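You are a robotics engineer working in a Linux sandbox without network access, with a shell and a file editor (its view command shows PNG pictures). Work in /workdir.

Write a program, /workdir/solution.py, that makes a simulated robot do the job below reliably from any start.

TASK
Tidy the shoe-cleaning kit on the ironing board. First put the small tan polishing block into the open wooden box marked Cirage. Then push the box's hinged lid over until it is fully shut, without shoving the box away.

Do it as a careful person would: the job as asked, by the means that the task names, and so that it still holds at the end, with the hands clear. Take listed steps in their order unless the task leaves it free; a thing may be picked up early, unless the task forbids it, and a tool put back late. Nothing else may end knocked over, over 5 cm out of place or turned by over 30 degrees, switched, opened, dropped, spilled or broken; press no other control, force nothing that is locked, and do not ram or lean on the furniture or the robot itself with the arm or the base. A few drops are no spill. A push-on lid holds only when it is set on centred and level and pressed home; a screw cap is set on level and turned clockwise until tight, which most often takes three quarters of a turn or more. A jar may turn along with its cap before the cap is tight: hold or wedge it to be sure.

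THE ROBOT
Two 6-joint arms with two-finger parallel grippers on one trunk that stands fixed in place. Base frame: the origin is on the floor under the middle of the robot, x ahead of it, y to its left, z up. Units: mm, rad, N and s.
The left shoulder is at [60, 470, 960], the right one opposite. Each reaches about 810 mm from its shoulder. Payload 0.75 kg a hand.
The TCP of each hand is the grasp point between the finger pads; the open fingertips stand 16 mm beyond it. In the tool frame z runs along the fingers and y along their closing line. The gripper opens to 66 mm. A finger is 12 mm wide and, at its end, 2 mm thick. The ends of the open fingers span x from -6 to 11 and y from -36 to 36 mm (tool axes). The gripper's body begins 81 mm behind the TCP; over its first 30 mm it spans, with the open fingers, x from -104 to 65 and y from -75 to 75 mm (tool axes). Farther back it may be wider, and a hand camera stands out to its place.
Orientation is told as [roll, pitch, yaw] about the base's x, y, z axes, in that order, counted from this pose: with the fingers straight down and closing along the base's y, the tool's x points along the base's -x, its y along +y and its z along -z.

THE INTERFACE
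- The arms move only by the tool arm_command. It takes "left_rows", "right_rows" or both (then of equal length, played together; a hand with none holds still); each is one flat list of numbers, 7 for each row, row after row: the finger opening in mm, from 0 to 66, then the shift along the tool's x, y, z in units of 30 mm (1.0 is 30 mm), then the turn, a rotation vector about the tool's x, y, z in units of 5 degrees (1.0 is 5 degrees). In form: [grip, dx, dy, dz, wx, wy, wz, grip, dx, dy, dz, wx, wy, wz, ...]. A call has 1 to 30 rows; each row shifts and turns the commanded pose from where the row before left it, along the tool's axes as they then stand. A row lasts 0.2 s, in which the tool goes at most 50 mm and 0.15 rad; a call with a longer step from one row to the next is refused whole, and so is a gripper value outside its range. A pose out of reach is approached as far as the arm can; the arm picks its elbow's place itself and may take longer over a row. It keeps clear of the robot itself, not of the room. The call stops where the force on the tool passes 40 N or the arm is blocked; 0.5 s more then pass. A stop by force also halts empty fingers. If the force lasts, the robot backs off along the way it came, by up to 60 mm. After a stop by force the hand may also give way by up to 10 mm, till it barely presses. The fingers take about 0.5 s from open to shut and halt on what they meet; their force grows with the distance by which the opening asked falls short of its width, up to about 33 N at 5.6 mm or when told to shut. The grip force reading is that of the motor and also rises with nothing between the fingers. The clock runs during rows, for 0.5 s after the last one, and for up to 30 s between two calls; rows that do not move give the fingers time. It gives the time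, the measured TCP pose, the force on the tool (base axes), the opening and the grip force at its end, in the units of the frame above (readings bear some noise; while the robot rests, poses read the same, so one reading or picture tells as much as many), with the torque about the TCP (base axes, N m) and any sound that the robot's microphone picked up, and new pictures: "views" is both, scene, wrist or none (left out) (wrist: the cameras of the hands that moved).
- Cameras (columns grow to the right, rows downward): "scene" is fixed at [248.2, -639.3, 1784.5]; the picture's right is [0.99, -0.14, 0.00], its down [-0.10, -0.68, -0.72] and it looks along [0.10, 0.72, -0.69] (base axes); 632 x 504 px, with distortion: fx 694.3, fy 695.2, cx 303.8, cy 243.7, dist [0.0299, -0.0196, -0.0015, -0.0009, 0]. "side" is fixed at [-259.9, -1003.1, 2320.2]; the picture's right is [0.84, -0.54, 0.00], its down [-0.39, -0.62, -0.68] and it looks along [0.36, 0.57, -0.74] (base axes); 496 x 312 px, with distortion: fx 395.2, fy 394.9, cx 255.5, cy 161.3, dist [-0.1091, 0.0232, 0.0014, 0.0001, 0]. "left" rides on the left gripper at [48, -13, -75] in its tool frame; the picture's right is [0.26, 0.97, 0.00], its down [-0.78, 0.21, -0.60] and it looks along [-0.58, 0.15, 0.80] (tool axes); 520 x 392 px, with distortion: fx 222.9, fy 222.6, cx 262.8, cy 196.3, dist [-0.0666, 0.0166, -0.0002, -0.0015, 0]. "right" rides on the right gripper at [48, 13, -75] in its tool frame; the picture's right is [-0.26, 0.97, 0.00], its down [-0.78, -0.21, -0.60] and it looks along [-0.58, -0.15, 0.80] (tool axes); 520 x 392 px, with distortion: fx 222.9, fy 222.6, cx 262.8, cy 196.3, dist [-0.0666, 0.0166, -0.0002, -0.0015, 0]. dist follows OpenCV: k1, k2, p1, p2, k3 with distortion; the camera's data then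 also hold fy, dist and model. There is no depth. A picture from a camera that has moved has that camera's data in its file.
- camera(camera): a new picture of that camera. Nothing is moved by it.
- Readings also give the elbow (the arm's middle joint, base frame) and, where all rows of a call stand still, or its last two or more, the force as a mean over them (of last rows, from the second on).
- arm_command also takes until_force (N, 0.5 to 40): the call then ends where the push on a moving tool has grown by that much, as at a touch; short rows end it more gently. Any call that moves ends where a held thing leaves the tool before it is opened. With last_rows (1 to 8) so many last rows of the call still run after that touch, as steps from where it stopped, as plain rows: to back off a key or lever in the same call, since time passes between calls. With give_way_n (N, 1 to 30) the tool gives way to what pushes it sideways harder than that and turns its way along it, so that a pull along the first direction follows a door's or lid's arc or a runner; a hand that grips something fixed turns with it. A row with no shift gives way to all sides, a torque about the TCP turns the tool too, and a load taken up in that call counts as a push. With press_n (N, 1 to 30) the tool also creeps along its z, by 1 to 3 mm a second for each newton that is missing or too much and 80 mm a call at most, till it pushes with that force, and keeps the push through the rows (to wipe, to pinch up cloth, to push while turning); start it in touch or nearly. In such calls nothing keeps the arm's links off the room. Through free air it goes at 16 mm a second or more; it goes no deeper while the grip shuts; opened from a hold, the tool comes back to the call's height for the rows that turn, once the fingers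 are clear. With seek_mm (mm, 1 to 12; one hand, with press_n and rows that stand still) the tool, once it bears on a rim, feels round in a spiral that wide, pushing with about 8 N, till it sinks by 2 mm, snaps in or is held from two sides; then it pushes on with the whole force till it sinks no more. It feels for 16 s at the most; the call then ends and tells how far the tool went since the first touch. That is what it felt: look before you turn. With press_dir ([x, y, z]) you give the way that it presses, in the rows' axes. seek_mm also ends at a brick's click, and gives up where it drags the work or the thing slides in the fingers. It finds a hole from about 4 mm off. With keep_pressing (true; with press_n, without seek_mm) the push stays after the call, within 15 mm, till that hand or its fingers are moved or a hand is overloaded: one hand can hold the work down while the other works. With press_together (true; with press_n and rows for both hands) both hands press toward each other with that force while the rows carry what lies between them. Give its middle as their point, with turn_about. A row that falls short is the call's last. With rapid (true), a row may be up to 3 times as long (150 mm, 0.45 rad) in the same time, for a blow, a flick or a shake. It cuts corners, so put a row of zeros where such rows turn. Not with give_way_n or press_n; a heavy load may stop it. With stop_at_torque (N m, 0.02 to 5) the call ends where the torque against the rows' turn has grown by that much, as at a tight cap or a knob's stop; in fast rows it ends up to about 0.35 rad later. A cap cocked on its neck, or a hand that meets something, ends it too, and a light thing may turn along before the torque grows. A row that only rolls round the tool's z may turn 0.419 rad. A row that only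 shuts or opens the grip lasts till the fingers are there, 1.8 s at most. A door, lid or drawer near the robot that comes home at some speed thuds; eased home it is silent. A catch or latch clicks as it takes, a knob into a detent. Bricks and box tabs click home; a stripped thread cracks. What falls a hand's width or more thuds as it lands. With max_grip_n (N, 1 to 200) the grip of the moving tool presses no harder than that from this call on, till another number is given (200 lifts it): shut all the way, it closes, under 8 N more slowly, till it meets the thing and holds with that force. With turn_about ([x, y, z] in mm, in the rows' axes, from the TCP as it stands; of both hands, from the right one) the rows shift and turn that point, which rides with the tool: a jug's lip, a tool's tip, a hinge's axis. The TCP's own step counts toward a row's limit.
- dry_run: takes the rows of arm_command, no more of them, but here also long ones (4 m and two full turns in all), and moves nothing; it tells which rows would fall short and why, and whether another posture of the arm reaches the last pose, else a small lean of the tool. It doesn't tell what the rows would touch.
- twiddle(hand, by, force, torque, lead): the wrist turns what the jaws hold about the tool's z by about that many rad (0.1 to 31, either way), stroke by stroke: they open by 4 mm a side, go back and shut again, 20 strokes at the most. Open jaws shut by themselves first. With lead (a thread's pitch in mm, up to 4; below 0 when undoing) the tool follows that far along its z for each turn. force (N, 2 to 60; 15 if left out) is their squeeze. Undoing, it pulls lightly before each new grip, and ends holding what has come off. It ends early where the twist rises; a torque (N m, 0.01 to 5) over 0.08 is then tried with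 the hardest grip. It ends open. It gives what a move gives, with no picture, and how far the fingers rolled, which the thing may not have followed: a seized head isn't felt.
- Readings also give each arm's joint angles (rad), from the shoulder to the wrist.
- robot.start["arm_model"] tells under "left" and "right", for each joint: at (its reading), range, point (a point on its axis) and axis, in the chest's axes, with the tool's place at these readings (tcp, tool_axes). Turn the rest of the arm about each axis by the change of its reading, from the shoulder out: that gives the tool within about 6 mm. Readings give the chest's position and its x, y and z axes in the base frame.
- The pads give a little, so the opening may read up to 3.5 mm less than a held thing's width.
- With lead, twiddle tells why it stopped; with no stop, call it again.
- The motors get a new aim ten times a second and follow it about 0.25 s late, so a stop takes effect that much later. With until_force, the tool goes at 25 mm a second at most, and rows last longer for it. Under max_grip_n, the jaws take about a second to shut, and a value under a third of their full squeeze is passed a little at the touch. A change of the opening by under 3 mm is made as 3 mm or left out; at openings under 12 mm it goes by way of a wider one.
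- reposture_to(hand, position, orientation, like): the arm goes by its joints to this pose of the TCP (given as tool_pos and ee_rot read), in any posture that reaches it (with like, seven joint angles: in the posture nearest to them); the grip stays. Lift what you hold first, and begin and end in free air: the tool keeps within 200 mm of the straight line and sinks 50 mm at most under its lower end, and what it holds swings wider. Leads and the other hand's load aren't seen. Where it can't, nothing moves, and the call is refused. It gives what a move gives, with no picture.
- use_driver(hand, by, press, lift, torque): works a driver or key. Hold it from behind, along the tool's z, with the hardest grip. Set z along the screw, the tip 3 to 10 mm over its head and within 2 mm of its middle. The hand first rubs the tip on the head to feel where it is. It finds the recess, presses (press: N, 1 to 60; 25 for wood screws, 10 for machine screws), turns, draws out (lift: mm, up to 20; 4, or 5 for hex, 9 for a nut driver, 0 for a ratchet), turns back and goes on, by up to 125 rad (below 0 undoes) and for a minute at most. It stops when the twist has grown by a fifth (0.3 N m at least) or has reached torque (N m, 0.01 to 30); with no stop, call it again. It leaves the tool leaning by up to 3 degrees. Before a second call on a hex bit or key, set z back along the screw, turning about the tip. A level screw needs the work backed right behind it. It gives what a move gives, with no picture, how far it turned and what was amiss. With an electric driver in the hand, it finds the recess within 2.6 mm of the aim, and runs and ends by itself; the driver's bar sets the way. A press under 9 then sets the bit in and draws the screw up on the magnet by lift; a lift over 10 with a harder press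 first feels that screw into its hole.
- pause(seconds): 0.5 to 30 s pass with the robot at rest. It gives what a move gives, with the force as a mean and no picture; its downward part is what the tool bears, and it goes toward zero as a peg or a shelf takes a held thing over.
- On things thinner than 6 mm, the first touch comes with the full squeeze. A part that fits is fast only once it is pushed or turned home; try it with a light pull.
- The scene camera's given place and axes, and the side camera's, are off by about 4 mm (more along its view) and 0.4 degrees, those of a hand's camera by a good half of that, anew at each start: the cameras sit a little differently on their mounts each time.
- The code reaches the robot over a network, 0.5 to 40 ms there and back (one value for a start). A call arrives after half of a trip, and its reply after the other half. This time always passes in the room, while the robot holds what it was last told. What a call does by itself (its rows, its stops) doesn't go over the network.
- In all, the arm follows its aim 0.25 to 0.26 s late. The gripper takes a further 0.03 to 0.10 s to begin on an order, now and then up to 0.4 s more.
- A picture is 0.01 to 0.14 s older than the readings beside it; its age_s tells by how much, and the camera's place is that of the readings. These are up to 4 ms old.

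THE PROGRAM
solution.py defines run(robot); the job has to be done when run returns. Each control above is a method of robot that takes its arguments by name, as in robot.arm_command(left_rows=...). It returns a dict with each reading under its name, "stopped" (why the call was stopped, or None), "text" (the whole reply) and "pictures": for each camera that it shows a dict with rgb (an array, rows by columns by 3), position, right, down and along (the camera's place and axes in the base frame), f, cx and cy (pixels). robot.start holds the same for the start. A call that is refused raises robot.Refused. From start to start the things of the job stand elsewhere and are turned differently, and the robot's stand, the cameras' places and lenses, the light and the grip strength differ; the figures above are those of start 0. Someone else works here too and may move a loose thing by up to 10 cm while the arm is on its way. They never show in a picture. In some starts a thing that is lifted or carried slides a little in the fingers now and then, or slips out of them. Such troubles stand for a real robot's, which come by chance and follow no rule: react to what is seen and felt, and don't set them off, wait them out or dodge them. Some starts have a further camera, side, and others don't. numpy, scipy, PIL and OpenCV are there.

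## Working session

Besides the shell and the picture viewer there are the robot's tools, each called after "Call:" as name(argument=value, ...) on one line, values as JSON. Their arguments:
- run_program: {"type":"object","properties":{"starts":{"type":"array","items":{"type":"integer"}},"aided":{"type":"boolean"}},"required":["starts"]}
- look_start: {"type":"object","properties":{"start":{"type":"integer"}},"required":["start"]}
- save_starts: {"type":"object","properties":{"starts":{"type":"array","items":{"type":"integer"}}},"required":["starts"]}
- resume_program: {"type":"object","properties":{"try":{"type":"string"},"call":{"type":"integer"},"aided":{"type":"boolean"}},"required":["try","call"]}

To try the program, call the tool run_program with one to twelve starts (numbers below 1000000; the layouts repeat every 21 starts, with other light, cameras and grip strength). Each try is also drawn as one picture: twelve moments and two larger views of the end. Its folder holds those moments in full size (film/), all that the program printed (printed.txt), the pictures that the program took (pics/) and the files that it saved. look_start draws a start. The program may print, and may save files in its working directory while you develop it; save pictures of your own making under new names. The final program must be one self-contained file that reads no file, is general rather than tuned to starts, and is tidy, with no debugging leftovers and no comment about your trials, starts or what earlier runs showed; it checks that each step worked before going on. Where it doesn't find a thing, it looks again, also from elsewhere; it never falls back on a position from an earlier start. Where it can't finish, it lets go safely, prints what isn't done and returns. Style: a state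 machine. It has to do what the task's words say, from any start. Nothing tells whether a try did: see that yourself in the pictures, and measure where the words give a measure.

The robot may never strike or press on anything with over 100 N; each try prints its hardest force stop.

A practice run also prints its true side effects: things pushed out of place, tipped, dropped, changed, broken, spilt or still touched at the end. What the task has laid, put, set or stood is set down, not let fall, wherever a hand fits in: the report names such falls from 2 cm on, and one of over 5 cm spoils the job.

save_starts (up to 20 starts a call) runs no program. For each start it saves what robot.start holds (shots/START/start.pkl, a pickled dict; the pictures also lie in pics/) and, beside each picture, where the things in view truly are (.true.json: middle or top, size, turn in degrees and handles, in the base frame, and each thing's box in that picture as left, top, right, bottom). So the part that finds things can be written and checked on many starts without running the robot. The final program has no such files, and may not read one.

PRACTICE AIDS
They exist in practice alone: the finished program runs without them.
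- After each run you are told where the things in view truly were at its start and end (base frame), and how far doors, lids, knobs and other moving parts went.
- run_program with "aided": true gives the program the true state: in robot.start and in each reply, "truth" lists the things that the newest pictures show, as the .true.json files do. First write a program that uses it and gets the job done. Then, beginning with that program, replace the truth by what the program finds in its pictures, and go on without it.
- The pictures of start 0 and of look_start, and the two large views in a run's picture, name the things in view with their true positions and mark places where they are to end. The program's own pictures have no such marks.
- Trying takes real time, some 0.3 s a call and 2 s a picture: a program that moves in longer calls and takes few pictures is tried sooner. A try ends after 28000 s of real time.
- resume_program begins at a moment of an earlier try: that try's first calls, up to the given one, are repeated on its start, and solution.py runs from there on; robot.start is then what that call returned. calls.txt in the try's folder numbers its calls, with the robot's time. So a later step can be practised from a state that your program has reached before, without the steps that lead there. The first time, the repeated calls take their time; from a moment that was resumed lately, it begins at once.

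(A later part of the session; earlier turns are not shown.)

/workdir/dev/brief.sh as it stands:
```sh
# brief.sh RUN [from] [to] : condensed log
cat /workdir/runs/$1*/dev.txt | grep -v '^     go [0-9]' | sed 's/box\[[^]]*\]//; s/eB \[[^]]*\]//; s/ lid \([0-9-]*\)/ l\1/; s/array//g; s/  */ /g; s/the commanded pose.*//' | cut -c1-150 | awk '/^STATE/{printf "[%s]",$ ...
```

Call:
run_program(starts=[200,201,202,203,204,205,206,207,208,209,210,211], aided=true)

```text
start 200: the program ran to its end; ended at 145 s after 107 calls; force stops 0; side effects: none; picture: runs/011_start200/film.png
truly, at the start (base frame, mm): felt polishing block middle [387.0, 79.0, 895.0], turned 130.0 degrees; shoe polish box middle [441.0, 256.0, 929.0], turned -90.0 degrees; shoe polish box lid middle [517.0, 256.0, 1039.0], turned to 100.3 degrees (shut 0.0, open 105.0); corks drawer middle [416.0, 416.0, 1316.0], slid to 0.0 (shut 0.0, open 133.0); nuts drawer middle [416.0, 416.0, 1466.0], slid to 0.0 (shut 0.0, open 133.0); string drawer middle [543.0, 289.0, 1316.0], slid to 0.0 (shut 0.0, open 133.0); soap drawer middle [543.0, 289.0, 1466.0], slid to 0.0 (shut 0.0, open 133.0)
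truly, at the end (base frame, mm): felt polishing block middle [438.0, 267.0, 901.0], turned 7.0 degrees; shoe polish box middle [441.0, 256.0, 929.0], turned -90.0 degrees; shoe polish box lid middle [440.0, 256.0, 983.0], turned to -0.0 degrees (shut 0.0, open 105.0); string drawer middle [543.0, 289.0, 1316.0], slid to 0.0 (shut 0.0, open 133.0); corks drawer middle [416.0, 416.0, 1316.0], slid to 0.0 (shut 0.0, open 133.0); pegs drawer middle [670.0, 161.0, 1316.0], slid to 0.0 (shut 0.0, open 133.0); creased napkin middle [634.0, 5.0, 880.0], its own corners [[460.0, 11.0, 880.0], [612.0, -157.0, 883.0], [786.0, -4.0, 880.0], [636.0, 162.0, 881.0]], 100% lying open; soap drawer middle [543.0, 289.0, 1466.0], slid to 0.0 (shut 0.0, open 133.0)
truly, parts that move: shoe polish box lid turns from 0 (shut) to 105 (open) degrees: 100.3 at the start, -0 to 100.5 on the way, -0 at the end; corks drawer slides from 0 (shut) to 133 (open) mm: 0 at the start, 0 to 0 on the way, 0 at the end; nuts drawer slides from 0 (shut) to 133 (open) mm: 0 at the start, 0 to 0 on the way, 0 at the end; string drawer slides from 0 (shut) to 133 (open) mm: 0 at the start, 0 to 0 on the way, 0 at the end; soap drawer slides from 0 (shut) to 133 (open) mm: 0 at the start, 0 to 0 on the way, 0 at the end; pegs drawer slides from 0 (shut) to 133 (open) mm: 0 at the start, 0 to 0 on the way, 0 at the end; lids drawer slides from 0 (shut) to 133 (open) mm: 0 at the start, 0 to 0 on the way, 0 at the end; moulds drawer slides from 0 (shut) to 133 (open) mm: 0 at the start, 0 to 0 on the way, 0 at the end
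reach_block: the block is not where it was
   !! call 100 heard thud
The block is in the box and the lid is shut.
cpu 73 s, sim 144 s, looks 36

start 201: the program ran to its end; ended at 139 s after 99 calls; force stops 0; side effects: none; picture: runs/011_start201/film.png
truly, at the start (base frame, mm): felt polishing block middle [365.0, 74.0, 895.0], turned -172.0 degrees; shoe polish box middle [491.0, 232.0, 929.0], turned -20.0 degrees; shoe polish box lid middle [517.0, 304.0, 1039.0], turned to 100.3 degrees (shut 0.0, open 105.0); corks drawer middle [380.0, 380.0, 1316.0], slid to 0.0 (shut 0.0, open 133.0); string drawer middle [508.0, 253.0, 1316.0], slid to 0.0 (shut 0.0, open 133.0); nuts drawer middle [380.0, 380.0, 1466.0], slid to 0.0 (shut 0.0, open 133.0); soap drawer middle [508.0, 253.0, 1466.0], slid to 0.0 (shut 0.0, open 133.0); pegs drawer middle [635.0, 126.0, 1316.0], slid to 0.0 (shut 0.0, open 133.0)
truly, at the end (base frame, mm): felt polishing block middle [484.0, 238.0, 901.0], turned -110.0 degrees; shoe polish box middle [491.0, 232.0, 929.0], turned -20.0 degrees; shoe polish box lid middle [490.0, 231.0, 983.0], turned to -0.0 degrees (shut 0.0, open 105.0); corks drawer middle [380.0, 380.0, 1316.0], slid to 0.0 (shut 0.0, open 133.0); string drawer middle [508.0, 253.0, 1316.0], slid to 0.0 (shut 0.0, open 133.0); nuts drawer middle [380.0, 380.0, 1466.0], slid to 0.0 (shut 0.0, open 133.0); pegs drawer middle [635.0, 126.0, 1316.0], slid to 0.0 (shut 0.0, open 133.0)
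truly, parts that move: shoe polish box lid turns from 0 (shut) to 105 (open) degrees: 100.3 at the start, -0 to 100.4 on the way, -0 at the end; corks drawer slides from 0 (shut) to 133 (open) mm: 0 at the start, 0 to 0 on the way, 0 at the end; string drawer slides from 0 (shut) to 133 (open) mm: 0 at the start, 0 to 0 on the way, 0 at the end; nuts drawer slides from 0 (shut) to 133 (open) mm: 0 at the start, 0 to 0 on the way, 0 at the end; soap drawer slides from 0 (shut) to 133 (open) mm: 0 at the start, 0 to 0 on the way, 0 at the end; pegs drawer slides from 0 (shut) to 133 (open) mm: 0 at the start, 0 to 0 on the way, 0 at the end; lids drawer slides from 0 (shut) to 133 (open) mm: 0 at the start, 0 to 0 on the way, 0 at the end; moulds drawer slides from 0 (shut) to 133 (open) mm: 0 at the start, 0 to 0 on the way, 0 at the end
   !! call 92 heard thud
The block is in the box and the lid is shut.
cpu 68 s, sim 139 s, looks 33

start 202: the program ran to its end; ended at 158 s after 92 calls; force stops 0; side effects: none; picture: runs/011_start202/film.png
truly, at the start (base frame, mm): felt polishing block middle [436.0, -114.0, 895.0], turned 138.0 degrees; shoe polish box middle [479.0, 14.0, 929.0], turned 6.0 degrees; shoe polish box lid middle [471.0, 90.0, 1039.0], turned to 100.3 degrees (shut 0.0, open 105.0); napkin middle [448.0, -560.0, 881.0], its own corners [[340.0, -466.0, 880.0], [340.0, -471.0, 881.0], [346.0, -470.0, 882.0], [350.0, -467.0, 883.0]], 26% lying open; lids drawer middle [588.0, -390.0, 1316.0], slid to 0.0 (shut 0.0, open 133.0); radish drawer middle [588.0, -570.0, 1316.0], slid to 0.0 (shut 0.0, open 133.0); creased napkin middle [452.0, -295.0, 880.0], its own corners [[333.0, -168.0, 880.0], [322.0, -394.0, 883.0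], [553.0, -408.0, 880.0], [565.0, -185.0, 881.0]], 100% lying open; ironing board middle [447.0, -399.0, 439.0], turned -90.0 degrees; pegs drawer middle [588.0, -210.0, 1316.0], slid to 0.0 (shut 0.0, open 133.0); bay drawer middle [588.0, -390.0, 1466.0], slid to 0.0 (shut 0.0, open 133.0); leek drawer middle [588.0, -750.0, 1316.0], slid to 0.0 (shut 0.0, open 133.0); spice jar middle [594.0, -390.0, 1466.0], turned -90.0 degrees; thyme drawer middle [588.0, -570.0, 1466.0], slid to 0.0 (shut 0.0, open 133.0); spice jar middle [594.0, -570.0, 1466.0], turned -90.0 degrees
truly, at the end (base frame, mm): felt polishing block middle [520.0, 22.0, 901.0], turned 83.0 degrees; shoe polish box middle [479.0, 14.0, 929.0], turned 6.0 degrees; shoe polish box lid middle [479.0, 13.0, 983.0], turned to -0.0 degrees (shut 0.0, open 105.0); creased napkin middle [452.0, -295.0, 880.0], its own corners [[333.0, -168.0, 880.0], [322.0, -394.0, 883.0], [553.0, -408.0, 880.0], [565.0, -185.0, 881.0]], 100% lying open; string drawer middle [588.0, -30.0, 1316.0], slid to 0.0 (shut 0.0, open 133.0); corks drawer middle [588.0, 150.0, 1316.0], slid to 0.0 (shut 0.0, open 133.0); pegs drawer middle [588.0, -210.0, 1316.0], slid to 0.0 (shut 0.0, open 133.0)
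truly, parts that move: shoe polish box lid turns from 0 (shut) to 105 (open) degrees: 100.3 at the start, -0 to 100.4 on the way, -0 at the end; lids drawer slides from 0 (shut) to 133 (open) mm: 0 at the start, 0 to 0 on the way, 0 at the end; radish drawer slides from 0 (shut) to 133 (open) mm: 0 at the start, 0 to 0 on the way, 0 at the end; pegs drawer slides from 0 (shut) to 133 (open) mm: 0 at the start, 0 to 0 on the way, 0 at the end; bay drawer slides from 0 (shut) to 133 (open) mm: 0 at the start, 0 to 0 on the way, 0 at the end; leek drawer slides from 0 (shut) to 133 (open) mm: 0 at the start, 0 to 0 on the way, 0 at the end; thyme drawer slides from 0 (shut) to 133 (open) mm: 0 at the start, 0 to 0 on the way, 0 at the end; string drawer slides from 0 (shut) to 133 (open) mm: 0 at the start, 0 to 0 on the way, 0 at the end
   !! call 85 heard thud
The block is in the box and the lid is shut.
cpu 102 s, sim 157 s, looks 30

start 203: the program ran to its end; ended at 169 s after 94 calls; force stops 0; side effects: none; picture: runs/011_start203/film.png
truly, at the start (base frame, mm): felt polishing block middle [347.0, -27.0, 895.0], turned 34.0 degrees; shoe polish box middle [492.0, -12.0, 929.0], turned -88.0 degrees; shoe polish box lid middle [568.0, -9.0, 1039.0], turned to 100.3 degrees (shut 0.0, open 105.0); napkin middle [448.0, -560.0, 881.0], its own corners [[340.0, -466.0, 880.0], [340.0, -471.0, 881.0], [346.0, -470.0, 882.0], [350.0, -467.0, 883.0]], 26% lying open; lids drawer middle [588.0, -390.0, 1316.0], slid to 0.0 (shut 0.0, open 133.0); radish drawer middle [588.0, -570.0, 1316.0], slid to 0.0 (shut 0.0, open 133.0); creased napkin middle [452.0, -295.0, 880.0], its own corners [[333.0, -168.0, 880.0], [322.0, -394.0,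 883.0], [553.0, -408.0, 880.0], [565.0, -185.0, 881.0]], 100% lying open; ironing board middle [447.0, -399.0, 439.0], turned -90.0 degrees; back kitchen light switch middle [700.0, 460.0, 1193.0], turned to 22.0 degrees (shut -22.0, open 22.0); pegs drawer middle [588.0, -210.0, 1316.0], slid to 0.0 (shut 0.0, open 133.0); leek drawer middle [588.0, -750.0, 1316.0], slid to 0.0 (shut 0.0, open 133.0); bay drawer middle [588.0, -390.0, 1466.0], slid to 0.0 (shut 0.0, open 133.0); thyme drawer middle [588.0, -570.0, 1466.0], slid to 0.0 (shut 0.0, open 133.0); spice jar middle [594.0, -390.0, 1466.0], turned -90.0 degrees
truly, at the end (base frame, mm): felt polishing block middle [496.0, 12.0, 901.0], turned 20.0 degrees; shoe polish box middle [492.0, -12.0, 929.0], turned -88.0 degrees; shoe polish box lid middle [491.0, -12.0, 983.0], turned to -0.0 degrees (shut 0.0, open 105.0); creased napkin middle [452.0, -295.0, 880.0], its own corners [[333.0, -168.0, 880.0], [322.0, -394.0, 883.0], [553.0, -408.0, 880.0], [565.0, -185.0, 881.0]], 100% lying open; ironing board middle [447.0, -399.0, 439.0], turned -90.0 degrees; pegs drawer middle [588.0, -210.0, 1316.0], slid to 0.0 (shut 0.0, open 133.0); lids drawer middle [588.0, -390.0, 1316.0], slid to 0.0 (shut 0.0, open 133.0); string drawer middle [588.0, -30.0, 1316.0], slid to 0.0 (shut 0.0, open 133.0); napkin middle [448.0, -560.0, 881.0], its own corners [[340.0, -466.0, 880.0], [340.0, -471.0, 881.0], [346.0, -470.0, 882.0], [350.0, -467.0, 883.0]], 26% lying open; back kitchen light switch middle [700.0, 460.0, 1193.0], turned to 22.0 degrees (shut -22.0, open 22.0)
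truly, parts that move: shoe polish box lid turns from 0 (shut) to 105 (open) degrees: 100.3 at the start, -0 to 100.5 on the way, -0 at the end; lids drawer slides from 0 (shut) to 133 (open) mm: 0 at the start, 0 to 0 on the way, 0 at the end; radish drawer slides from 0 (shut) to 133 (open) mm: 0 at the start, 0 to 0 on the way, 0 at the end; back kitchen light switch turns from -22 (shut) to 22 (open) degrees: 22 at the start, 22 to 22 on the way, 22 at the end; pegs drawer slides from 0 (shut) to 133 (open) mm: 0 at the start, 0 to 0 on the way, 0 at the end; leek drawer slides from 0 (shut) to 133 (open) mm: 0 at the start, 0 to 0 on the way, 0 at the end; bay drawer slides from 0 (shut) to 133 (open) mm: 0 at the start, 0 to 0 on the way, 0 at the end; thyme drawer slides from 0 (shut) to 133 (open) mm: 0 at the start, 0 to 0 on the way, 0 at the end
   !! call 84 heard thud
The block is in the box and the lid is shut.
cpu 102 s, sim 169 s, looks 31

start 204: the program ran to its end; ended at 141 s after 103 calls; force stops 0; side effects: none; picture: runs/011_start204/film.png
truly, at the start (base frame, mm): felt polishing block middle [371.0, 134.0, 895.0], turned 164.0 degrees; shoe polish box middle [519.0, 249.0, 929.0], turned 161.0 degrees; shoe polish box lid middle [494.0, 177.0, 1039.0], turned to 100.3 degrees (shut 0.0, open 105.0); corks drawer middle [416.0, 416.0, 1316.0], slid to 0.0 (shut 0.0, open 133.0); string drawer middle [543.0, 289.0, 1316.0], slid to 0.0 (shut 0.0, open 133.0); nuts drawer middle [416.0, 416.0, 1466.0], slid to 0.0 (shut 0.0, open 133.0); soap drawer middle [543.0, 289.0, 1466.0], slid to 0.0 (shut 0.0, open 133.0); back kitchen light switch middle [276.0, 714.0, 1193.0], turned to 22.0 degrees (shut -22.0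, open 22.0)
truly, at the end (base frame, mm): felt polishing block middle [530.0, 243.0, 901.0], turned 89.0 degrees; shoe polish box middle [519.0, 249.0, 929.0], turned 161.0 degrees; shoe polish box lid middle [519.0, 250.0, 983.0], turned to -0.0 degrees (shut 0.0, open 105.0); corks drawer middle [416.0, 416.0, 1316.0], slid to 0.0 (shut 0.0, open 133.0); string drawer middle [543.0, 289.0, 1316.0], slid to 0.0 (shut 0.0, open 133.0); creased napkin middle [634.0, 5.0, 880.0], its own corners [[460.0, 11.0, 880.0], [612.0, -157.0, 883.0], [786.0, -4.0, 880.0], [636.0, 162.0, 881.0]], 100% lying open; pegs drawer middle [670.0, 161.0, 1316.0], slid to 0.0 (shut 0.0, open 133.0); nuts drawer middle [416.0, 416.0, 1466.0], slid to 0.0 (shut 0.0, open 133.0)
truly, parts that move: shoe polish box lid turns from 0 (shut) to 105 (open) degrees: 100.3 at the start, -0 to 100.4 on the way, -0 at the end; corks drawer slides from 0 (shut) to 133 (open) mm: 0 at the start, 0 to 0 on the way, 0 at the end; string drawer slides from 0 (shut) to 133 (open) mm: 0 at the start, 0 to 0 on the way, 0 at the end; nuts drawer slides from 0 (shut) to 133 (open) mm: 0 at the start, 0 to 0 on the way, 0 at the end; soap drawer slides from 0 (shut) to 133 (open) mm: 0 at the start, 0 to 0 on the way, 0 at the end; back kitchen light switch turns from -22 (shut) to 22 (open) degrees: 22 at the start, 22 to 22 on the way, 22 at the end; pegs drawer slides from 0 (shut) to 133 (open) mm: 0 at the start, 0 to 0 on the way, 0 at the end; lids drawer slides from 0 (shut) to 133 (open) mm: 0 at the start, 0 to 0 on the way, 0 at the end
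   !! call 96 heard thud
The block is in the box and the lid is shut.
cpu 67 s, sim 141 s, looks 35

start 205: the program ran to its end; ended at 294 s after 198 calls; force stops 0; side effects: none; picture: runs/011_start205/film.png
truly, at the start (base frame, mm): felt polishing block middle [352.0, 85.0, 895.0], turned -3.0 degrees; shoe polish box middle [513.0, 157.0, 929.0], turned 105.0 degrees; shoe polish box lid middle [440.0, 137.0, 1039.0], turned to 100.3 degrees (shut 0.0, open 105.0); corks drawer middle [451.0, 380.0, 1316.0], slid to 0.0 (shut 0.0, open 133.0); string drawer middle [578.0, 253.0, 1316.0], slid to 0.0 (shut 0.0, open 133.0); nuts drawer middle [451.0, 380.0, 1466.0], slid to 0.0 (shut 0.0, open 133.0); soap drawer middle [578.0, 253.0, 1466.0], slid to 0.0 (shut 0.0, open 133.0)
truly, at the end (base frame, mm): felt polishing block middle [516.0, 153.0, 901.0], turned -157.0 degrees; shoe polish box middle [513.0, 157.0, 929.0], turned 105.0 degrees; shoe polish box lid middle [514.0, 157.0, 983.0], turned to -0.0 degrees (shut 0.0, open 105.0); string drawer middle [578.0, 253.0, 1316.0], slid to 0.0 (shut 0.0, open 133.0); corks drawer middle [451.0, 380.0, 1316.0], slid to 0.0 (shut 0.0, open 133.0); pegs drawer middle [706.0, 126.0, 1316.0], slid to 0.0 (shut 0.0, open 133.0); creased napkin middle [669.0, -30.0, 880.0], its own corners [[496.0, -24.0, 880.0], [647.0, -192.0, 883.0], [821.0, -40.0, 880.0], [672.0, 127.0, 881.0]], 100% lying open; soap drawer middle [578.0, 253.0, 1466.0], slid to 0.0 (shut 0.0, open 133.0)
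truly, parts that move: shoe polish box lid turns from 0 (shut) to 105 (open) degrees: 100.3 at the start, -0 to 100.7 on the way, -0 at the end; corks drawer slides from 0 (shut) to 133 (open) mm: 0 at the start, 0 to 0 on the way, 0 at the end; string drawer slides from 0 (shut) to 133 (open) mm: 0 at the start, 0 to 0 on the way, 0 at the end; nuts drawer slides from 0 (shut) to 133 (open) mm: 0 at the start, 0 to 0 on the way, 0 at the end; soap drawer slides from 0 (shut) to 133 (open) mm: 0 at the start, 0 to 0 on the way, 0 at the end; pegs drawer slides from 0 (shut) to 133 (open) mm: 0 at the start, 0 to 0 on the way, 0 at the end; lids drawer slides from 0 (shut) to 133 (open) mm: 0 at the start, 0 to 0 on the way, 0 at the end; moulds drawer slides from 0 (shut) to 133 (open) mm: 0 at the start, 0 to 0 on the way, 0 at the end
survey: the block is not where it was
carry_block: the arm stopped: stopped in row 7 (left hand): the held thing left the tool; the commanded pose i
carry_block: the block is sliding out of the fingers
   !! call 191 heard thud
The block is in the box and the lid is shut.
cpu 152 s, sim 293 s, looks 67

start 206: the program ran to its end; ended at 160 s after 92 calls; force stops 0; side effects: none; picture: runs/011_start206/film.png
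truly, at the start (base frame, mm): felt polishing block middle [259.0, -172.0, 895.0], turned 139.0 degrees; shoe polish box middle [443.0, -118.0, 929.0], turned -60.0 degrees; shoe polish box lid middle [509.0, -80.0, 1039.0], turned to 100.3 degrees (shut 0.0, open 105.0); pegs drawer middle [538.0, -310.0, 1316.0], slid to 0.0 (shut 0.0, open 133.0); string drawer middle [538.0, -130.0, 1316.0], slid to 0.0 (shut 0.0, open 133.0); lids drawer middle [538.0, -490.0, 1316.0], slid to 0.0 (shut 0.0, open 133.0); moulds drawer middle [538.0, -310.0, 1466.0], slid to 0.0 (shut 0.0, open 133.0); creased napkin middle [402.0, -395.0, 880.0], its own corners [[283.0, -268.0, 880.0], [272.0, -494.0, 883.0], [502.0, -509.0, 880.0], [515.0, -285.0, 881.0]], 100% lying open; back kitchen light switch middle [651.0, 360.0, 1193.0], turned to 22.0 degrees (shut -22.0, open 22.0); soap drawer middle [538.0, -130.0, 1466.0], slid to 0.0 (shut 0.0, open 133.0); bay drawer middle [538.0, -490.0, 1466.0], slid to 0.0 (shut 0.0, open 133.0); corks drawer middle [538.0, 50.0, 1316.0], slid to 0.0 (shut 0.0, open 133.0)
truly, at the end (base frame, mm): felt polishing block middle [451.0, -126.0, 901.0], turned -160.0 degrees; shoe polish box middle [443.0, -118.0, 929.0], turned -60.0 degrees; shoe polish box lid middle [442.0, -118.0, 983.0], turned to -0.0 degrees (shut 0.0, open 105.0); creased napkin middle [402.0, -395.0, 880.0], its own corners [[283.0, -268.0, 880.0], [272.0, -494.0, 883.0], [502.0, -509.0, 880.0], [515.0, -285.0, 881.0]], 100% lying open; ironing board middle [397.0, -499.0, 439.0], turned -90.0 degrees; pegs drawer middle [538.0, -310.0, 1316.0], slid to 0.0 (shut 0.0, open 133.0); lids drawer middle [538.0, -490.0, 1316.0], slid to 0.0 (shut 0.0, open 133.0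); napkin middle [398.0, -660.0, 881.0], its own corners [[289.0, -567.0, 880.0], [290.0, -572.0, 881.0], [296.0, -570.0, 882.0], [300.0, -567.0, 883.0]], 26% lying open; string drawer middle [538.0, -130.0, 1316.0], slid to 0.0 (shut 0.0, open 133.0); back kitchen light switch middle [651.0, 360.0, 1193.0], turned to 22.0 degrees (shut -22.0, open 22.0); radish drawer middle [538.0, -670.0, 1316.0], slid to 0.0 (shut 0.0, open 133.0); moulds drawer middle [538.0, -310.0, 1466.0], slid to 0.0 (shut 0.0, open 133.0)
truly, parts that move: shoe polish box lid turns from 0 (shut) to 105 (open) degrees: 100.3 at the start, -0 to 100.4 on the way, -0 at the end; pegs drawer slides from 0 (shut) to 133 (open) mm: 0 at the start, 0 to 0 on the way, 0 at the end; string drawer slides from 0 (shut) to 133 (open) mm: 0 at the start, 0 to 0 on the way, 0 at the end; lids drawer slides from 0 (shut) to 133 (open) mm: 0 at the start, 0 to 0 on the way, 0 at the end; moulds drawer slides from 0 (shut) to 133 (open) mm: 0 at the start, 0 to 0 on the way, 0 at the end; back kitchen light switch turns from -22 (shut) to 22 (open) degrees: 22 at the start, 22 to 22 on the way, 22 at the end; soap drawer slides from 0 (shut) to 133 (open) mm: 0 at the start, 0 to 0 on the way, 0 at the end; bay drawer slides from 0 (shut) to 133 (open) mm: 0 at the start, 0 to 0 on the way, 0 at the end
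   !! call 82 heard thud
The block is in the box and the lid is shut.
cpu 94 s, sim 159 s, looks 31

start 207: the program ran to its end; ended at 141 s after 47 calls; force stops 0; side effects: none; picture: runs/011_start207/film.png
truly, at the start (base frame, mm): felt polishing block middle [325.0, 71.0, 895.0], turned -126.0 degrees; shoe polish box middle [453.0, 235.0, 929.0], turned -158.0 degrees; shoe polish box lid middle [481.0, 164.0, 1039.0], turned to 100.3 degrees (shut 0.0, open 105.0); corks drawer middle [380.0, 380.0, 1316.0], slid to 0.0 (shut 0.0, open 133.0); string drawer middle [508.0, 253.0, 1316.0], slid to 0.0 (shut 0.0, open 133.0); nuts drawer middle [380.0, 380.0, 1466.0], slid to 0.0 (shut 0.0, open 133.0); soap drawer middle [508.0, 253.0, 1466.0], slid to 0.0 (shut 0.0, open 133.0); pegs drawer middle [635.0, 126.0, 1316.0], slid to 0.0 (shut 0.0, open 133.0); sewing box middle [483.0, 326.0, 1600.0], turned -43.0 degrees
truly, at the end (base frame, mm): felt polishing block middle [321.0, 168.0, 895.0], turned -125.0 degrees; shoe polish box middle [453.0, 235.0, 929.0], turned -158.0 degrees; shoe polish box lid middle [481.0, 164.0, 1039.0], turned to 100.3 degrees (shut 0.0, open 105.0); corks drawer middle [380.0, 380.0, 1316.0], slid to 0.0 (shut 0.0, open 133.0); string drawer middle [508.0, 253.0, 1316.0], slid to 0.0 (shut 0.0, open 133.0); nuts drawer middle [380.0, 380.0, 1466.0], slid to 0.0 (shut 0.0, open 133.0); soap drawer middle [508.0, 253.0, 1466.0], slid to 0.0 (shut 0.0, open 133.0); pegs drawer middle [635.0, 126.0, 1316.0], slid to 0.0 (shut 0.0, open 133.0)
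truly, parts that move: shoe polish box lid turns from 0 (shut) to 105 (open) degrees: 100.3 at the start, 100.3 to 100.3 on the way, 100.3 at the end; corks drawer slides from 0 (shut) to 133 (open) mm: 0 at the start, 0 to 0 on the way, 0 at the end; string drawer slides from 0 (shut) to 133 (open) mm: 0 at the start, 0 to 0 on the way, 0 at the end; nuts drawer slides from 0 (shut) to 133 (open) mm: 0 at the start, 0 to 0 on the way, 0 at the end; soap drawer slides from 0 (shut) to 133 (open) mm: 0 at the start, 0 to 0 on the way, 0 at the end; pegs drawer slides from 0 (shut) to 133 (open) mm: 0 at the start, 0 to 0 on the way, 0 at the end
reach_block: the block is not where it was
plan_grasp: there is no room for the hand
plan_grasp: there is no room for the hand
plan_grasp: there is no room for the hand
plan_grasp: there is no room for the hand
plan_grasp: there is no room for the hand
plan_grasp: there is no room for the hand
plan_grasp: there is no room for the hand
plan_grasp: there is no room for the hand
plan_grasp: there is no room for the hand
plan_grasp: there is no room for the hand
plan_grasp: there is no room for the hand
plan_grasp: there is no room for the hand
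Not done: putting the block into the box and then shutting the lid.
cpu 124 s, sim 141 s, looks 21

start 208: the program ran to its end; ended at 130 s after 85 calls; force stops 0; side effects: none; picture: runs/011_start208/film.png
truly, at the start (base frame, mm): felt polishing block middle [288.0, -88.0, 895.0], turned 92.0 degrees; shoe polish box middle [474.0, -92.0, 929.0], turned -28.0 degrees; shoe polish box lid middle [510.0, -25.0, 1039.0], turned to 100.3 degrees (shut 0.0, open 105.0); string drawer middle [538.0, -130.0, 1316.0], slid to 0.0 (shut 0.0, open 133.0); pegs drawer middle [538.0, -310.0, 1316.0], slid to 0.0 (shut 0.0, open 133.0); soap drawer middle [538.0, -130.0, 1466.0], slid to 0.0 (shut 0.0, open 133.0); corks drawer middle [538.0, 50.0, 1316.0], slid to 0.0 (shut 0.0, open 133.0); back kitchen light switch middle [651.0, 360.0, 1193.0], turned to 22.0 degrees (shut -22.0, open 22.0); moulds drawer middle [538.0, -310.0, 1466.0], slid to 0.0 (shut 0.0, open 133.0); lids drawer middle [538.0, -490.0, 1316.0], slid to 0.0 (shut 0.0, open 133.0); creased napkin middle [402.0, -395.0, 880.0], its own corners [[283.0, -268.0, 880.0], [272.0, -494.0, 883.0], [502.0, -509.0, 880.0], [515.0, -285.0, 881.0]], 100% lying open; nuts drawer middle [538.0, 50.0, 1466.0], slid to 0.0 (shut 0.0, open 133.0)
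truly, at the end (base frame, mm): felt polishing block middle [473.0, -93.0, 901.0], turned -115.0 degrees; shoe polish box middle [474.0, -92.0, 929.0], turned -28.0 degrees; shoe polish box lid middle [474.0, -93.0, 983.0], turned to -0.0 degrees (shut 0.0, open 105.0); corks drawer middle [538.0, 50.0, 1316.0], slid to 0.0 (shut 0.0, open 133.0); back kitchen light switch middle [651.0, 360.0, 1193.0], turned to 22.0 degrees (shut -22.0, open 22.0); string drawer middle [538.0, -130.0, 1316.0], slid to 0.0 (shut 0.0, open 133.0); creased napkin middle [402.0, -395.0, 880.0], its own corners [[283.0, -268.0, 880.0], [272.0, -494.0, 883.0], [502.0, -509.0, 880.0], [515.0, -285.0, 881.0]], 100% lying open
truly, parts that move: shoe polish box lid turns from 0 (shut) to 105 (open) degrees: 100.3 at the start, -0 to 100.4 on the way, -0 at the end; string drawer slides from 0 (shut) to 133 (open) mm: 0 at the start, 0 to 0 on the way, 0 at the end; pegs drawer slides from 0 (shut) to 133 (open) mm: 0 at the start, 0 to 0 on the way, 0 at the end; soap drawer slides from 0 (shut) to 133 (open) mm: 0 at the start, 0 to 0 on the way, 0 at the end; corks drawer slides from 0 (shut) to 133 (open) mm: 0 at the start, 0 to 0 on the way, 0 at the end; back kitchen light switch turns from -22 (shut) to 22 (open) degrees: 22 at the start, 22 to 22 on the way, 22 at the end; moulds drawer slides from 0 (shut) to 133 (open) mm: 0 at the start, 0 to 0 on the way, 0 at the end; lids drawer slides from 0 (shut) to 133 (open) mm: 0 at the start, 0 to 0 on the way, 0 at the end
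   !! call 78 heard thud
The block is in the box and the lid is shut.
cpu 76 s, sim 130 s, looks 29

start 209: the program ran to its end; ended at 432 s after 69 calls; force stops 0; side effects: none; picture: runs/011_start209/film.png
truly, at the start (base frame, mm): felt polishing block middle [307.0, 27.0, 895.0], turned 108.0 degrees; shoe polish box middle [475.0, -17.0, 929.0], turned 117.0 degrees; shoe polish box lid middle [407.0, -52.0, 1039.0], turned to 100.3 degrees (shut 0.0, open 105.0); napkin middle [448.0, -560.0, 881.0], its own corners [[340.0, -466.0, 880.0], [340.0, -471.0, 881.0], [346.0, -470.0, 882.0], [350.0, -467.0, 883.0]], 26% lying open; lids drawer middle [588.0, -390.0, 1316.0], slid to 0.0 (shut 0.0, open 133.0); radish drawer middle [588.0, -570.0, 1316.0], slid to 0.0 (shut 0.0, open 133.0); creased napkin middle [452.0, -295.0, 880.0], its own corners [[333.0, -168.0, 880.0], [322.0, -394.0, 883.0], [553.0, -408.0, 880.0], [565.0, -185.0, 881.0]], 100% lying open; ironing board middle [447.0, -399.0, 439.0], turned -90.0 degrees; pegs drawer middle [588.0, -210.0, 1316.0], slid to 0.0 (shut 0.0, open 133.0); bay drawer middle [588.0, -390.0, 1466.0], slid to 0.0 (shut 0.0, open 133.0); leek drawer middle [588.0, -750.0, 1316.0], slid to 0.0 (shut 0.0, open 133.0); thyme drawer middle [588.0, -570.0, 1466.0], slid to 0.0 (shut 0.0, open 133.0)
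truly, at the end (base frame, mm): felt polishing block middle [352.0, -61.0, 895.0], turned 106.0 degrees; shoe polish box middle [475.0, -17.0, 929.0], turned 117.0 degrees; shoe polish box lid middle [407.0, -52.0, 1039.0], turned to 100.3 degrees (shut 0.0, open 105.0); napkin middle [448.0, -560.0, 881.0], its own corners [[340.0, -466.0, 880.0], [340.0, -471.0, 881.0], [346.0, -470.0, 882.0], [350.0, -467.0, 883.0]], 26% lying open; lids drawer middle [588.0, -390.0, 1316.0], slid to 0.0 (shut 0.0, open 133.0); radish drawer middle [588.0, -570.0, 1316.0], slid to 0.0 (shut 0.0, open 133.0); creased napkin middle [452.0, -295.0, 880.0], its own corners [[333.0, -168.0, 880.0], [322.0, -394.0, 883.0], [553.0, -408.0, 880.0], [565.0, -185.0, 881.0]], 100% lying open; ironing board middle [447.0, -399.0, 439.0], turned -90.0 degrees; pegs drawer middle [588.0, -210.0, 1316.0], slid to 0.0 (shut 0.0, open 133.0); bay drawer middle [588.0, -390.0, 1466.0], slid to 0.0 (shut 0.0, open 133.0); leek drawer middle [588.0, -750.0, 1316.0], slid to 0.0 (shut 0.0, open 133.0); thyme drawer middle [588.0, -570.0, 1466.0], slid to 0.0 (shut 0.0, open 133.0)
truly, parts that move: shoe polish box lid turns from 0 (shut) to 105 (open) degrees: 100.3 at the start, 100.3 to 100.3 on the way, 100.3 at the end; lids drawer slides from 0 (shut) to 133 (open) mm: 0 at the start, 0 to 0 on the way, 0 at the end; radish drawer slides from 0 (shut) to 133 (open) mm: 0 at the start, 0 to 0 on the way, 0 at the end; pegs drawer slides from 0 (shut) to 133 (open) mm: 0 at the start, 0 to 0 on the way, 0 at the end; bay drawer slides from 0 (shut) to 133 (open) mm: 0 at the start, 0 to 0 on the way, 0 at the end; leek drawer slides from 0 (shut) to 133 (open) mm: 0 at the start, 0 to 0 on the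 way, 0 at the end; thyme drawer slides from 0 (shut) to 133 (open) mm: 0 at the start, 0 to 0 on the way, 0 at the end; corks drawer slides from 0 (shut) to 133 (open) mm: 0 at the start, 0 to 0 on the way, 0 at the end
reach_block: the block is not where it was
plan_grasp: there is no room for the hand
plan_grasp: there is no room for the hand
plan_grasp: there is no room for the hand
plan_grasp: there is no room for the hand
plan_grasp: there is no room for the hand
plan_grasp: there is no room for the hand
plan_grasp: there is no room for the hand
plan_grasp: there is no room for the hand
plan_grasp: there is no room for the hand
plan_grasp: there is no room for the hand
plan_grasp: there is no room for the hand
Not done: putting the block into the box and then shutting the lid.
cpu 410 s, sim 432 s, looks 28

start 210: the program ran to its end; ended at 159 s after 102 calls; force stops 0; side effects: none; picture: runs/011_start210/film.png
truly, at the start (base frame, mm): felt polishing block middle [331.0, -55.0, 895.0], turned -67.0 degrees; shoe polish box middle [501.0, -27.0, 929.0], turned 41.0 degrees; shoe polish box lid middle [451.0, 31.0, 1039.0], turned to 100.3 degrees (shut 0.0, open 105.0); napkin middle [448.0, -560.0, 881.0], its own corners [[340.0, -466.0, 880.0], [340.0, -471.0, 881.0], [346.0, -470.0, 882.0], [350.0, -467.0, 883.0]], 26% lying open; lids drawer middle [588.0, -390.0, 1316.0], slid to 0.0 (shut 0.0, open 133.0); radish drawer middle [588.0, -570.0, 1316.0], slid to 0.0 (shut 0.0, open 133.0); creased napkin middle [452.0, -295.0, 880.0], its own corners [[333.0, -168.0, 880.0], [322.0, -394.0, 883.0], [553.0, -408.0, 880.0], [565.0, -185.0, 881.0]], 100% lying open; ironing board middle [447.0, -399.0, 439.0], turned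 -90.0 degrees; pegs drawer middle [588.0, -210.0, 1316.0], slid to 0.0 (shut 0.0, open 133.0); bay drawer middle [588.0, -390.0, 1466.0], slid to 0.0 (shut 0.0, open 133.0); leek drawer middle [588.0, -750.0, 1316.0], slid to 0.0 (shut 0.0, open 133.0); thyme drawer middle [588.0, -570.0, 1466.0], slid to 0.0 (shut 0.0, open 133.0)
truly, at the end (base frame, mm): felt polishing block middle [532.0, -1.0, 901.0], turned 109.0 degrees; shoe polish box middle [501.0, -27.0, 929.0], turned 41.0 degrees; shoe polish box lid middle [502.0, -28.0, 983.0], turned to -0.0 degrees (shut 0.0, open 105.0); string drawer middle [588.0, -30.0, 1316.0], slid to 0.0 (shut 0.0, open 133.0); creased napkin middle [452.0, -295.0, 880.0], its own corners [[333.0, -168.0, 880.0], [322.0, -394.0, 883.0], [553.0, -408.0, 880.0], [565.0, -185.0, 881.0]], 100% lying open; pegs drawer middle [588.0, -210.0, 1316.0], slid to 0.0 (shut 0.0, open 133.0); corks drawer middle [588.0, 150.0, 1316.0], slid to 0.0 (shut 0.0, open 133.0); back kitchen light switch middle [700.0, 460.0, 1193.0], turned to 22.0 degrees (shut -22.0, open 22.0); soap drawer middle [588.0, -30.0, 1466.0], slid to 0.0 (shut 0.0, open 133.0)
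truly, parts that move: shoe polish box lid turns from 0 (shut) to 105 (open) degrees: 100.3 at the start, -0 to 100.5 on the way, -0 at the end; lids drawer slides from 0 (shut) to 133 (open) mm: 0 at the start, 0 to 0 on the way, 0 at the end; radish drawer slides from 0 (shut) to 133 (open) mm: 0 at the start, 0 to 0 on the way, 0 at the end; pegs drawer slides from 0 (shut) to 133 (open) mm: 0 at the start, 0 to 0 on the way, 0 at the end; bay drawer slides from 0 (shut) to 133 (open) mm: 0 at the start, 0 to 0 on the way, 0 at the end; leek drawer slides from 0 (shut) to 133 (open) mm: 0 at the start, 0 to 0 on the way, 0 at the end; thyme drawer slides from 0 (shut) to 133 (open) mm: 0 at the start, 0 to 0 on the way, 0 at the end; string drawer slides from 0 (shut) to 133 (open) mm: 0 at the start, 0 to 0 on the way, 0 at the end
   !! call 95 heard thud
The block is in the box and the lid is shut.
cpu 97 s, sim 159 s, looks 34

start 211: the program ran to its end; ended at 122 s after 84 calls; force stops 0; side effects: none; picture: runs/011_start211/film.png
truly, at the start (base frame, mm): felt polishing block middle [337.0, 76.0, 895.0], turned -46.0 degrees; shoe polish box middle [448.0, 221.0, 929.0], turned -11.0 degrees; shoe polish box lid middle [462.0, 296.0, 1039.0], turned to 100.3 degrees (shut 0.0, open 105.0); corks drawer middle [380.0, 380.0, 1316.0], slid to 0.0 (shut 0.0, open 133.0); string drawer middle [508.0, 253.0, 1316.0], slid to 0.0 (shut 0.0, open 133.0); nuts drawer middle [380.0, 380.0, 1466.0], slid to 0.0 (shut 0.0, open 133.0); soap drawer middle [508.0, 253.0, 1466.0], slid to 0.0 (shut 0.0, open 133.0); pegs drawer middle [635.0, 126.0, 1316.0], slid to 0.0 (shut 0.0, open 133.0)
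truly, at the end (base frame, mm): felt polishing block middle [453.0, 226.0, 901.0], turned -97.0 degrees; shoe polish box middle [448.0, 221.0, 929.0], turned -11.0 degrees; shoe polish box lid middle [448.0, 220.0, 983.0], turned to -0.0 degrees (shut 0.0, open 105.0); corks drawer middle [380.0, 380.0, 1316.0], slid to 0.0 (shut 0.0, open 133.0); string drawer middle [508.0, 253.0, 1316.0], slid to 0.0 (shut 0.0, open 133.0); nuts drawer middle [380.0, 380.0, 1466.0], slid to 0.0 (shut 0.0, open 133.0); soap drawer middle [508.0, 253.0, 1466.0], slid to 0.0 (shut 0.0, open 133.0)
truly, parts that move: shoe polish box lid turns from 0 (shut) to 105 (open) degrees: 100.3 at the start, -0 to 100.4 on the way, -0 at the end; corks drawer slides from 0 (shut) to 133 (open) mm: 0 at the start, 0 to 0 on the way, 0 at the end; string drawer slides from 0 (shut) to 133 (open) mm: 0 at the start, 0 to 0 on the way, 0 at the end; nuts drawer slides from 0 (shut) to 133 (open) mm: 0 at the start, 0 to 0 on the way, 0 at the end; soap drawer slides from 0 (shut) to 133 (open) mm: 0 at the start, 0 to 0 on the way, 0 at the end; pegs drawer slides from 0 (shut) to 133 (open) mm: 0 at the start, 0 to 0 on the way, 0 at the end; moulds drawer slides from 0 (shut) to 133 (open) mm: 0 at the start, 0 to 0 on the way, 0 at the end; lids drawer slides from 0 (shut) to 133 (open) mm: 0 at the start, 0 to 0 on the way, 0 at the end
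   !! call 74 heard thud
The block is in the box and the lid is shut.
cpu 64 s, sim 121 s, looks 28
```

View /workdir/runs/011_start207/film.png

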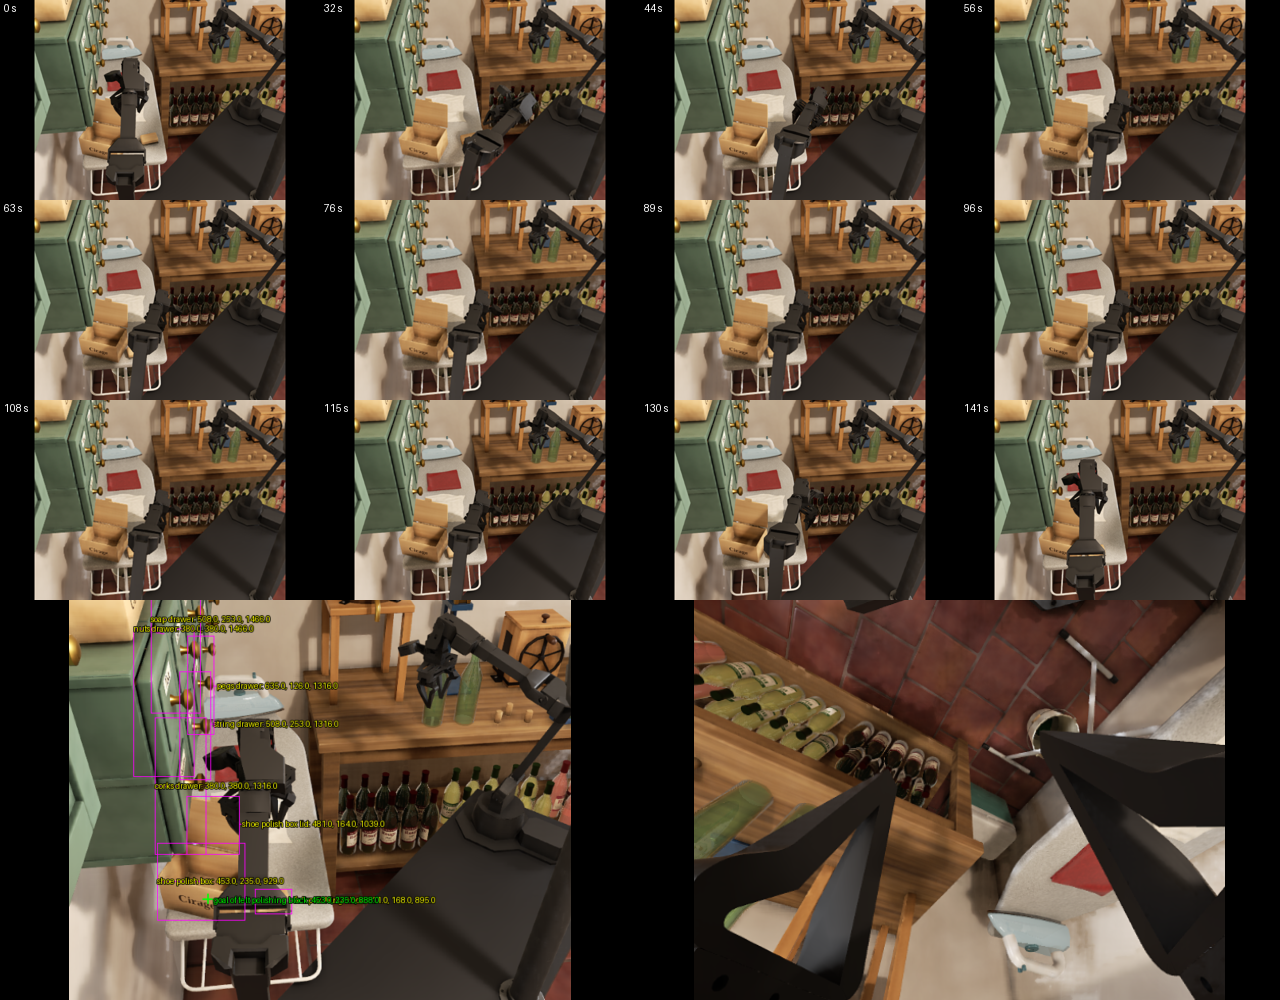

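```bash
cd /workdir/dev; bash brief.sh 011_start207 1 30; echo; bash brief.sh 011_start209 1 45; cat t_plan.py | head -30; cat rep.py
```

```text
[find_things] go seek: stowed False block (([331.9, 55. , 895. ]), ([0., 0., 1.])) None
 L0 c0 t0 l101 tl 100 eK [-16.7 23.9 0. ] tilt 0/0
[decide][plan_grasp]grasp left 16
[survey] L1 c3 t26 l99 blk[45:47/0:0] tl 100 eK [-1.2 3.8 0. ] tilt 0/0 d 14.7 F 6
 L2 c6 t32 l99 blk[58:63/8:9] tl 100 eK [-0.3 -1.3 0. ] tilt 0/0 d 5.2 F 7
[decide][plan_grasp]grasp left 17
[reach_block] L3 c9 t44 l99 blk[78:85/0:0] tl 100 eK [ 1. -0.7 0. ] tilt 0/0 d 1.5 F 23
 L4 c12 t46 l99 tl 100 d 0.0 F 8
reach_block: the block is not where it was
[take_stock] L5 c14 t46 l99 tl 100 d 0.0 F 8
 go seek: stowed False block (([826.1, -41.6, 895. ]), ([0., 0., 1.])) None
[decide][plan_grasp]grasp left 17
plan_grasp: there is no room for the hand
[take_stock] L6 c16 t46 l99 blk[0:0/14:17] tl 100 eK [-393.3 369.9 0. ] tilt 0/0 d 0.0 F 8
[decide][plan_grasp]grasp left 17
plan_grasp: there is no room for the hand
[take_stock] L7 c18 t46 l99 blk[0:0/14:17] tl 100 eK [-393.5 370.3 0. ] tilt 0/0 d 0.0 F 8
[decide][plan_grasp]grasp left 17
plan_grasp: there is no room for the hand
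[take_stock] L8 c20 t46 l99 blk[0:0/14:17] tl 100 eK [-393.8 370.4 0. ] tilt 0/0 d 0.0 F 8
[decide][plan_grasp]grasp left 17
plan_grasp: there is no room for the hand
[take_stock] L9 c22 t46 l99 blk[0:0/14:18] tl 100 eK [-393.9 370.4 0. ] tilt 0/0 d 0.0 F 8
[decide][plan_grasp]grasp left 17
plan_grasp: there is no room for the hand
[take_stock] L10 c24 t46 l99 blk[0:0/14:18] tl 100 eK [-394.1 370.5 0. ] tilt 0/0 d 0.0 F 8
[decide][plan_grasp]grasp left 17
plan_grasp: there is no room for the hand
[take_stock] L11 c26 t46 l99 blk[0:0/14:18] tl 100 eK [-394.3 370.6 0. ] tilt 0/0 d 0.0 F 8
[decide][plan_grasp]grasp left 17

[find_things] go seek: stowed False block (([309.9, 31.4, 895. ]), ([0., 0., 1.])) None
 L0 c0 t0 l101 tl 100 eK [2.5 1.2 0. ] tilt 0/0
[decide][plan_grasp]grasp left 58
[survey] L1 c3 t33 l101 blk[0:0/38:40] tl 100 eK [2.6 0.7 0. ] tilt 0/0 d 4.2 F 7
 L2 c6 t36 l101 blk[46:49/37:40] tl 100 eK [ 2. -1.2 0. ] tilt 0/0 d 2.6 F 10
[decide][plan_grasp]grasp left 65
[reach_block] L3 c9 t68 l101 blk[55:59/29:30] tl 100 eK [1.5 0.8 0. ] tilt 0/0 d 1.7 F 16
 L4 c12 t70 l102 blk[52:56/21:22] tl 100 eK [1.7 1.8 0. ] tilt 0/0 d 1.5 F 17
 L5 c15 t72 l102 tl 100 d 1.1 F 19
reach_block: the block is not where it was
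[take_stock] L6 c17 t72 l102 tl 100 d 0.3 F 19
 go seek: stowed False block (([356.1, -57.4, 895. ]), ([0., 0., 1.])) None
[decide][plan_grasp] L7 c20 t104 l102 blk[54:59/0:0] tl 100 eK [0.5 0.5 0. ] tilt 0/0 d 0.8 F 19
 L8 c23 t106 l102 blk[28:31/0:0] tl 100 eK [-0.9 0.1 0. ] tilt 0/0 d 0.7 F 18
 L9 c26 t108 l101 blk[26:33/34:36] tl 100 eK [1.1 0.9 0. ] tilt 0/0 d 0.9 F 12
 L10 c29 t112 l101 blk[0:0/34:36] tl 100 eK [2. 1.4 0. ] tilt 0/0 d 0.0 F 9
grasp right 290
[survey] L11 c32 t119 l101 blk[26:28/34:36] tl 100 eK [1.4 1.9 0. ] tilt 0/0 d 9.0 F 18
 L12 c35 t122 l101 blk[29:32/34:36] tl 100 eK [-0.7 0.9 0. ] tilt 0/0 d 7.4 F 17
 L13 c38 t125 l101 blk[33:39/34:36] tl 100 eK [-1. 0.4 0. ] tilt 0/0 d 4.0 F 27
[decide][plan_grasp]grasp right 290
plan_grasp: there is no room for the hand
[take_stock] L14 c40 t125 l101 blk[33:39/34:36] tl 100 eK [-1.1 0.1 0. ] tilt 0/0 d 0.6 F 27
[decide][plan_grasp]grasp right 290
plan_grasp: there is no room for the hand
[take_stock] L15 c42 t125 l101 blk[33:39/34:36] tl 100 eK [-0.3 0.3 0. ] tilt 0/0 d 0.5 F 27
[decide][plan_grasp]grasp right 290
plan_grasp: there is no room for the hand
[take_stock] L16 c44 t125 l101 blk[33:39/34:36] tl 100 eK [-0.3 0.3 0. ] tilt 0/0 d 0.3 F 27
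[decide][plan_grasp]grasp right 290
plan_grasp: there is no room for the hand
[take_stock] L17 c46 t125 l101 blk[33:39/34:36] tl 100 eK [-0. 0.4 0. ] tilt 0/0 d 0.3 F 27
[decide][plan_grasp]grasp right 290
plan_grasp: there is no room for the hand
[take_stock] L18 c48 t125 l101 blk[33:39/34:36] tl 100 eK [-0.2 0.2 0. ] tilt 0/0 d 0.3 F 27
[decide][plan_grasp]grasp right 290
plan_grasp: there is no room for the hand
[take_stock] L19 c50 t125 l101 blk[33:39/34:36] tl 100 eK [-0.2 0.4 0. ] tilt 0/0 d 0.2 F 27
[decide][plan_grasp]grasp right 290
plan_grasp: there is no room for the hand
[take_stock] L20 c52 t125 l101 blk[33:39/34:36] tl 100 eK [-0.4 0.1 0. ] tilt 0/0 d 0.1 F 27
[decide][plan_grasp]grasp right 290
plan_grasp: there is no room for the hand
[take_stock] L21 c54 t125 l101 blk[33:39/34:36] tl 100 eK [-0.3 0.1 0. ] tilt 0/0 d 0.1 F 27
[decide][plan_grasp]grasp right 290
FILES='abcdef'
exec(open('lib.py').read())
np.set_printoptions(precision=2,suppress=True,linewidth=200)
rng=np.random.default_rng(0)
def mins(space,q):
    g=space.gaps(space.centres(np.atleast_2d(q))).min(axis=(1,2))*[m for _,m in space.obstacles]
    return 'furn %.0f box %.1f'%(g[:5].min(),g[8:].min())
def scene_of(s):
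    st,th=load(s); scene=Scene(); scene.room=true_room(list(th.values())); scene.box=true_place(th['shoe polish box']); scene.block=lying_block(true_place(th['felt polishing block']),np.eye(3))
    return st,scene
if __name__=='__main__':
  for s in eval(sys.argv[1]):
    st,scene=scene_of(s)
    t=time.time(); res=[]
    for side in ('left','right'):
        m=ArmModel(st,side); m.side=side
        if np.linalg.norm(scene.box[:2]-m.shoulder[:2])<780: res.append((m,choose_grasp(m,scene,rng)))
    m,g=min(res,key=lambda r:r[1].cost); t1=time.time()
    qg=m.solve((scene.block@inverse(g.held))[None])[0][0]
    tg=np.vstack([apply(scene.block,grid((-35,35),(-20,20),[17])),apply(standing(scene.box),grid((-90,90),(-60,60),[101]))])
    sp=Space(m,scene.obstacles(wary=6),66); qv,cv=choose_view(sp,tg,box_parts(scene.box,scene.lid),qg,[],rng); t2=time.time()
    r=sp.route(m.rest,qv,rng); t3=time.time()
    scene.held=g.held; scene.block=None
    L=choose_laying(m,scene,rng); t4=time.time()
    P=choose_push(m,scene,L.high,rng); t5=time.time()
    pu=Pushing(m,scene); so=pu.poses(P.sample[None])[1][:,0]
    r2=Space(m,scene.obstacles(wary=2),0).route(L.high,P.path[0],rng)
    print(s,m.side,[round(r[1].cost) for r in res],'view %.0f'%cv,mins(sp,qv),'route',r is not None and (mins(sp,resampled(r,80)),int(travel(r).sum())),'lay %.0f'%L.cost,'push %.0f'%P.cost,P.sample,'so %.0f'%so.max(),mins(pu.space,P.path),r2 is not None and int(travel(r2).sum()),'t',np.diff([t,t1,t2,t3,t4,t5]).round(1),flush=True)
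# replay helpers: rebuild a Watch as it stood before/after a look of a logged try
FILES='abcdefghi'
exec(open('/workdir/dev/lib.py').read())
import glob
def log(run): return pickle.load(open((glob.glob(f'/workdir/runs/{run}/log.pkl') or glob.glob(f'/workdir/runs/{run}*/log.pkl'))[0],'rb'))
class Stub:
    def __init__(s,start): s.start=start; s.pics={}
    def camera(s,camera): return {'pictures':{camera:s.pics[camera]}}
def watch_at(G,i,when='after'):
    L=G['looks'][i]; S=L[when]; r=Stub(G['start']); r.pics=L['pics']; arms=[Arm(r,s) for s in ('left','right')]; w=Watch(r,arms)
    for a in arms: a.reading,a.opening=S['arms'][a.side]
    for n,c in {**w.cameras,**{a.side:a.camera for a in arms}}.items():
        c.error,c.doubt,c.tint_counts=(np.array(x,float) for x in S['errors'][n])
    vars(w.scene).update(S['scene'])
    return w,w.arms.get(L['side']),L
def overlay(G,i,name=None,S=1,raw=False):
    w,arm,L=watch_at(G,i); name=name or arm.side; data=L['pics'][name]; pic=w._picture(name,data); sc=w.scene
    parts=box_parts(sc.box,sc.lid) if sc.box is not None else []
    blk=sc.block if sc.held is None else arm.pose()@sc.held
    if blk is not None: parts=parts+block_parts(blk)
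    im=show(pic,data,pic.pose(),[] if raw else parts,S)
    cv2.putText(im,f'L{i}',(24,40),0,0.7,(255,255,255),2); return im
if __name__=='__main__':
    G=log(sys.argv[1]); idx=eval(sys.argv[2]); name=sys.argv[3] if len(sys.argv)>3 and sys.argv[3]!='-' else None
    montage([overlay(G,i,name) for i in idx],int(sys.argv[4]) if len(sys.argv)>4 else 3)
```

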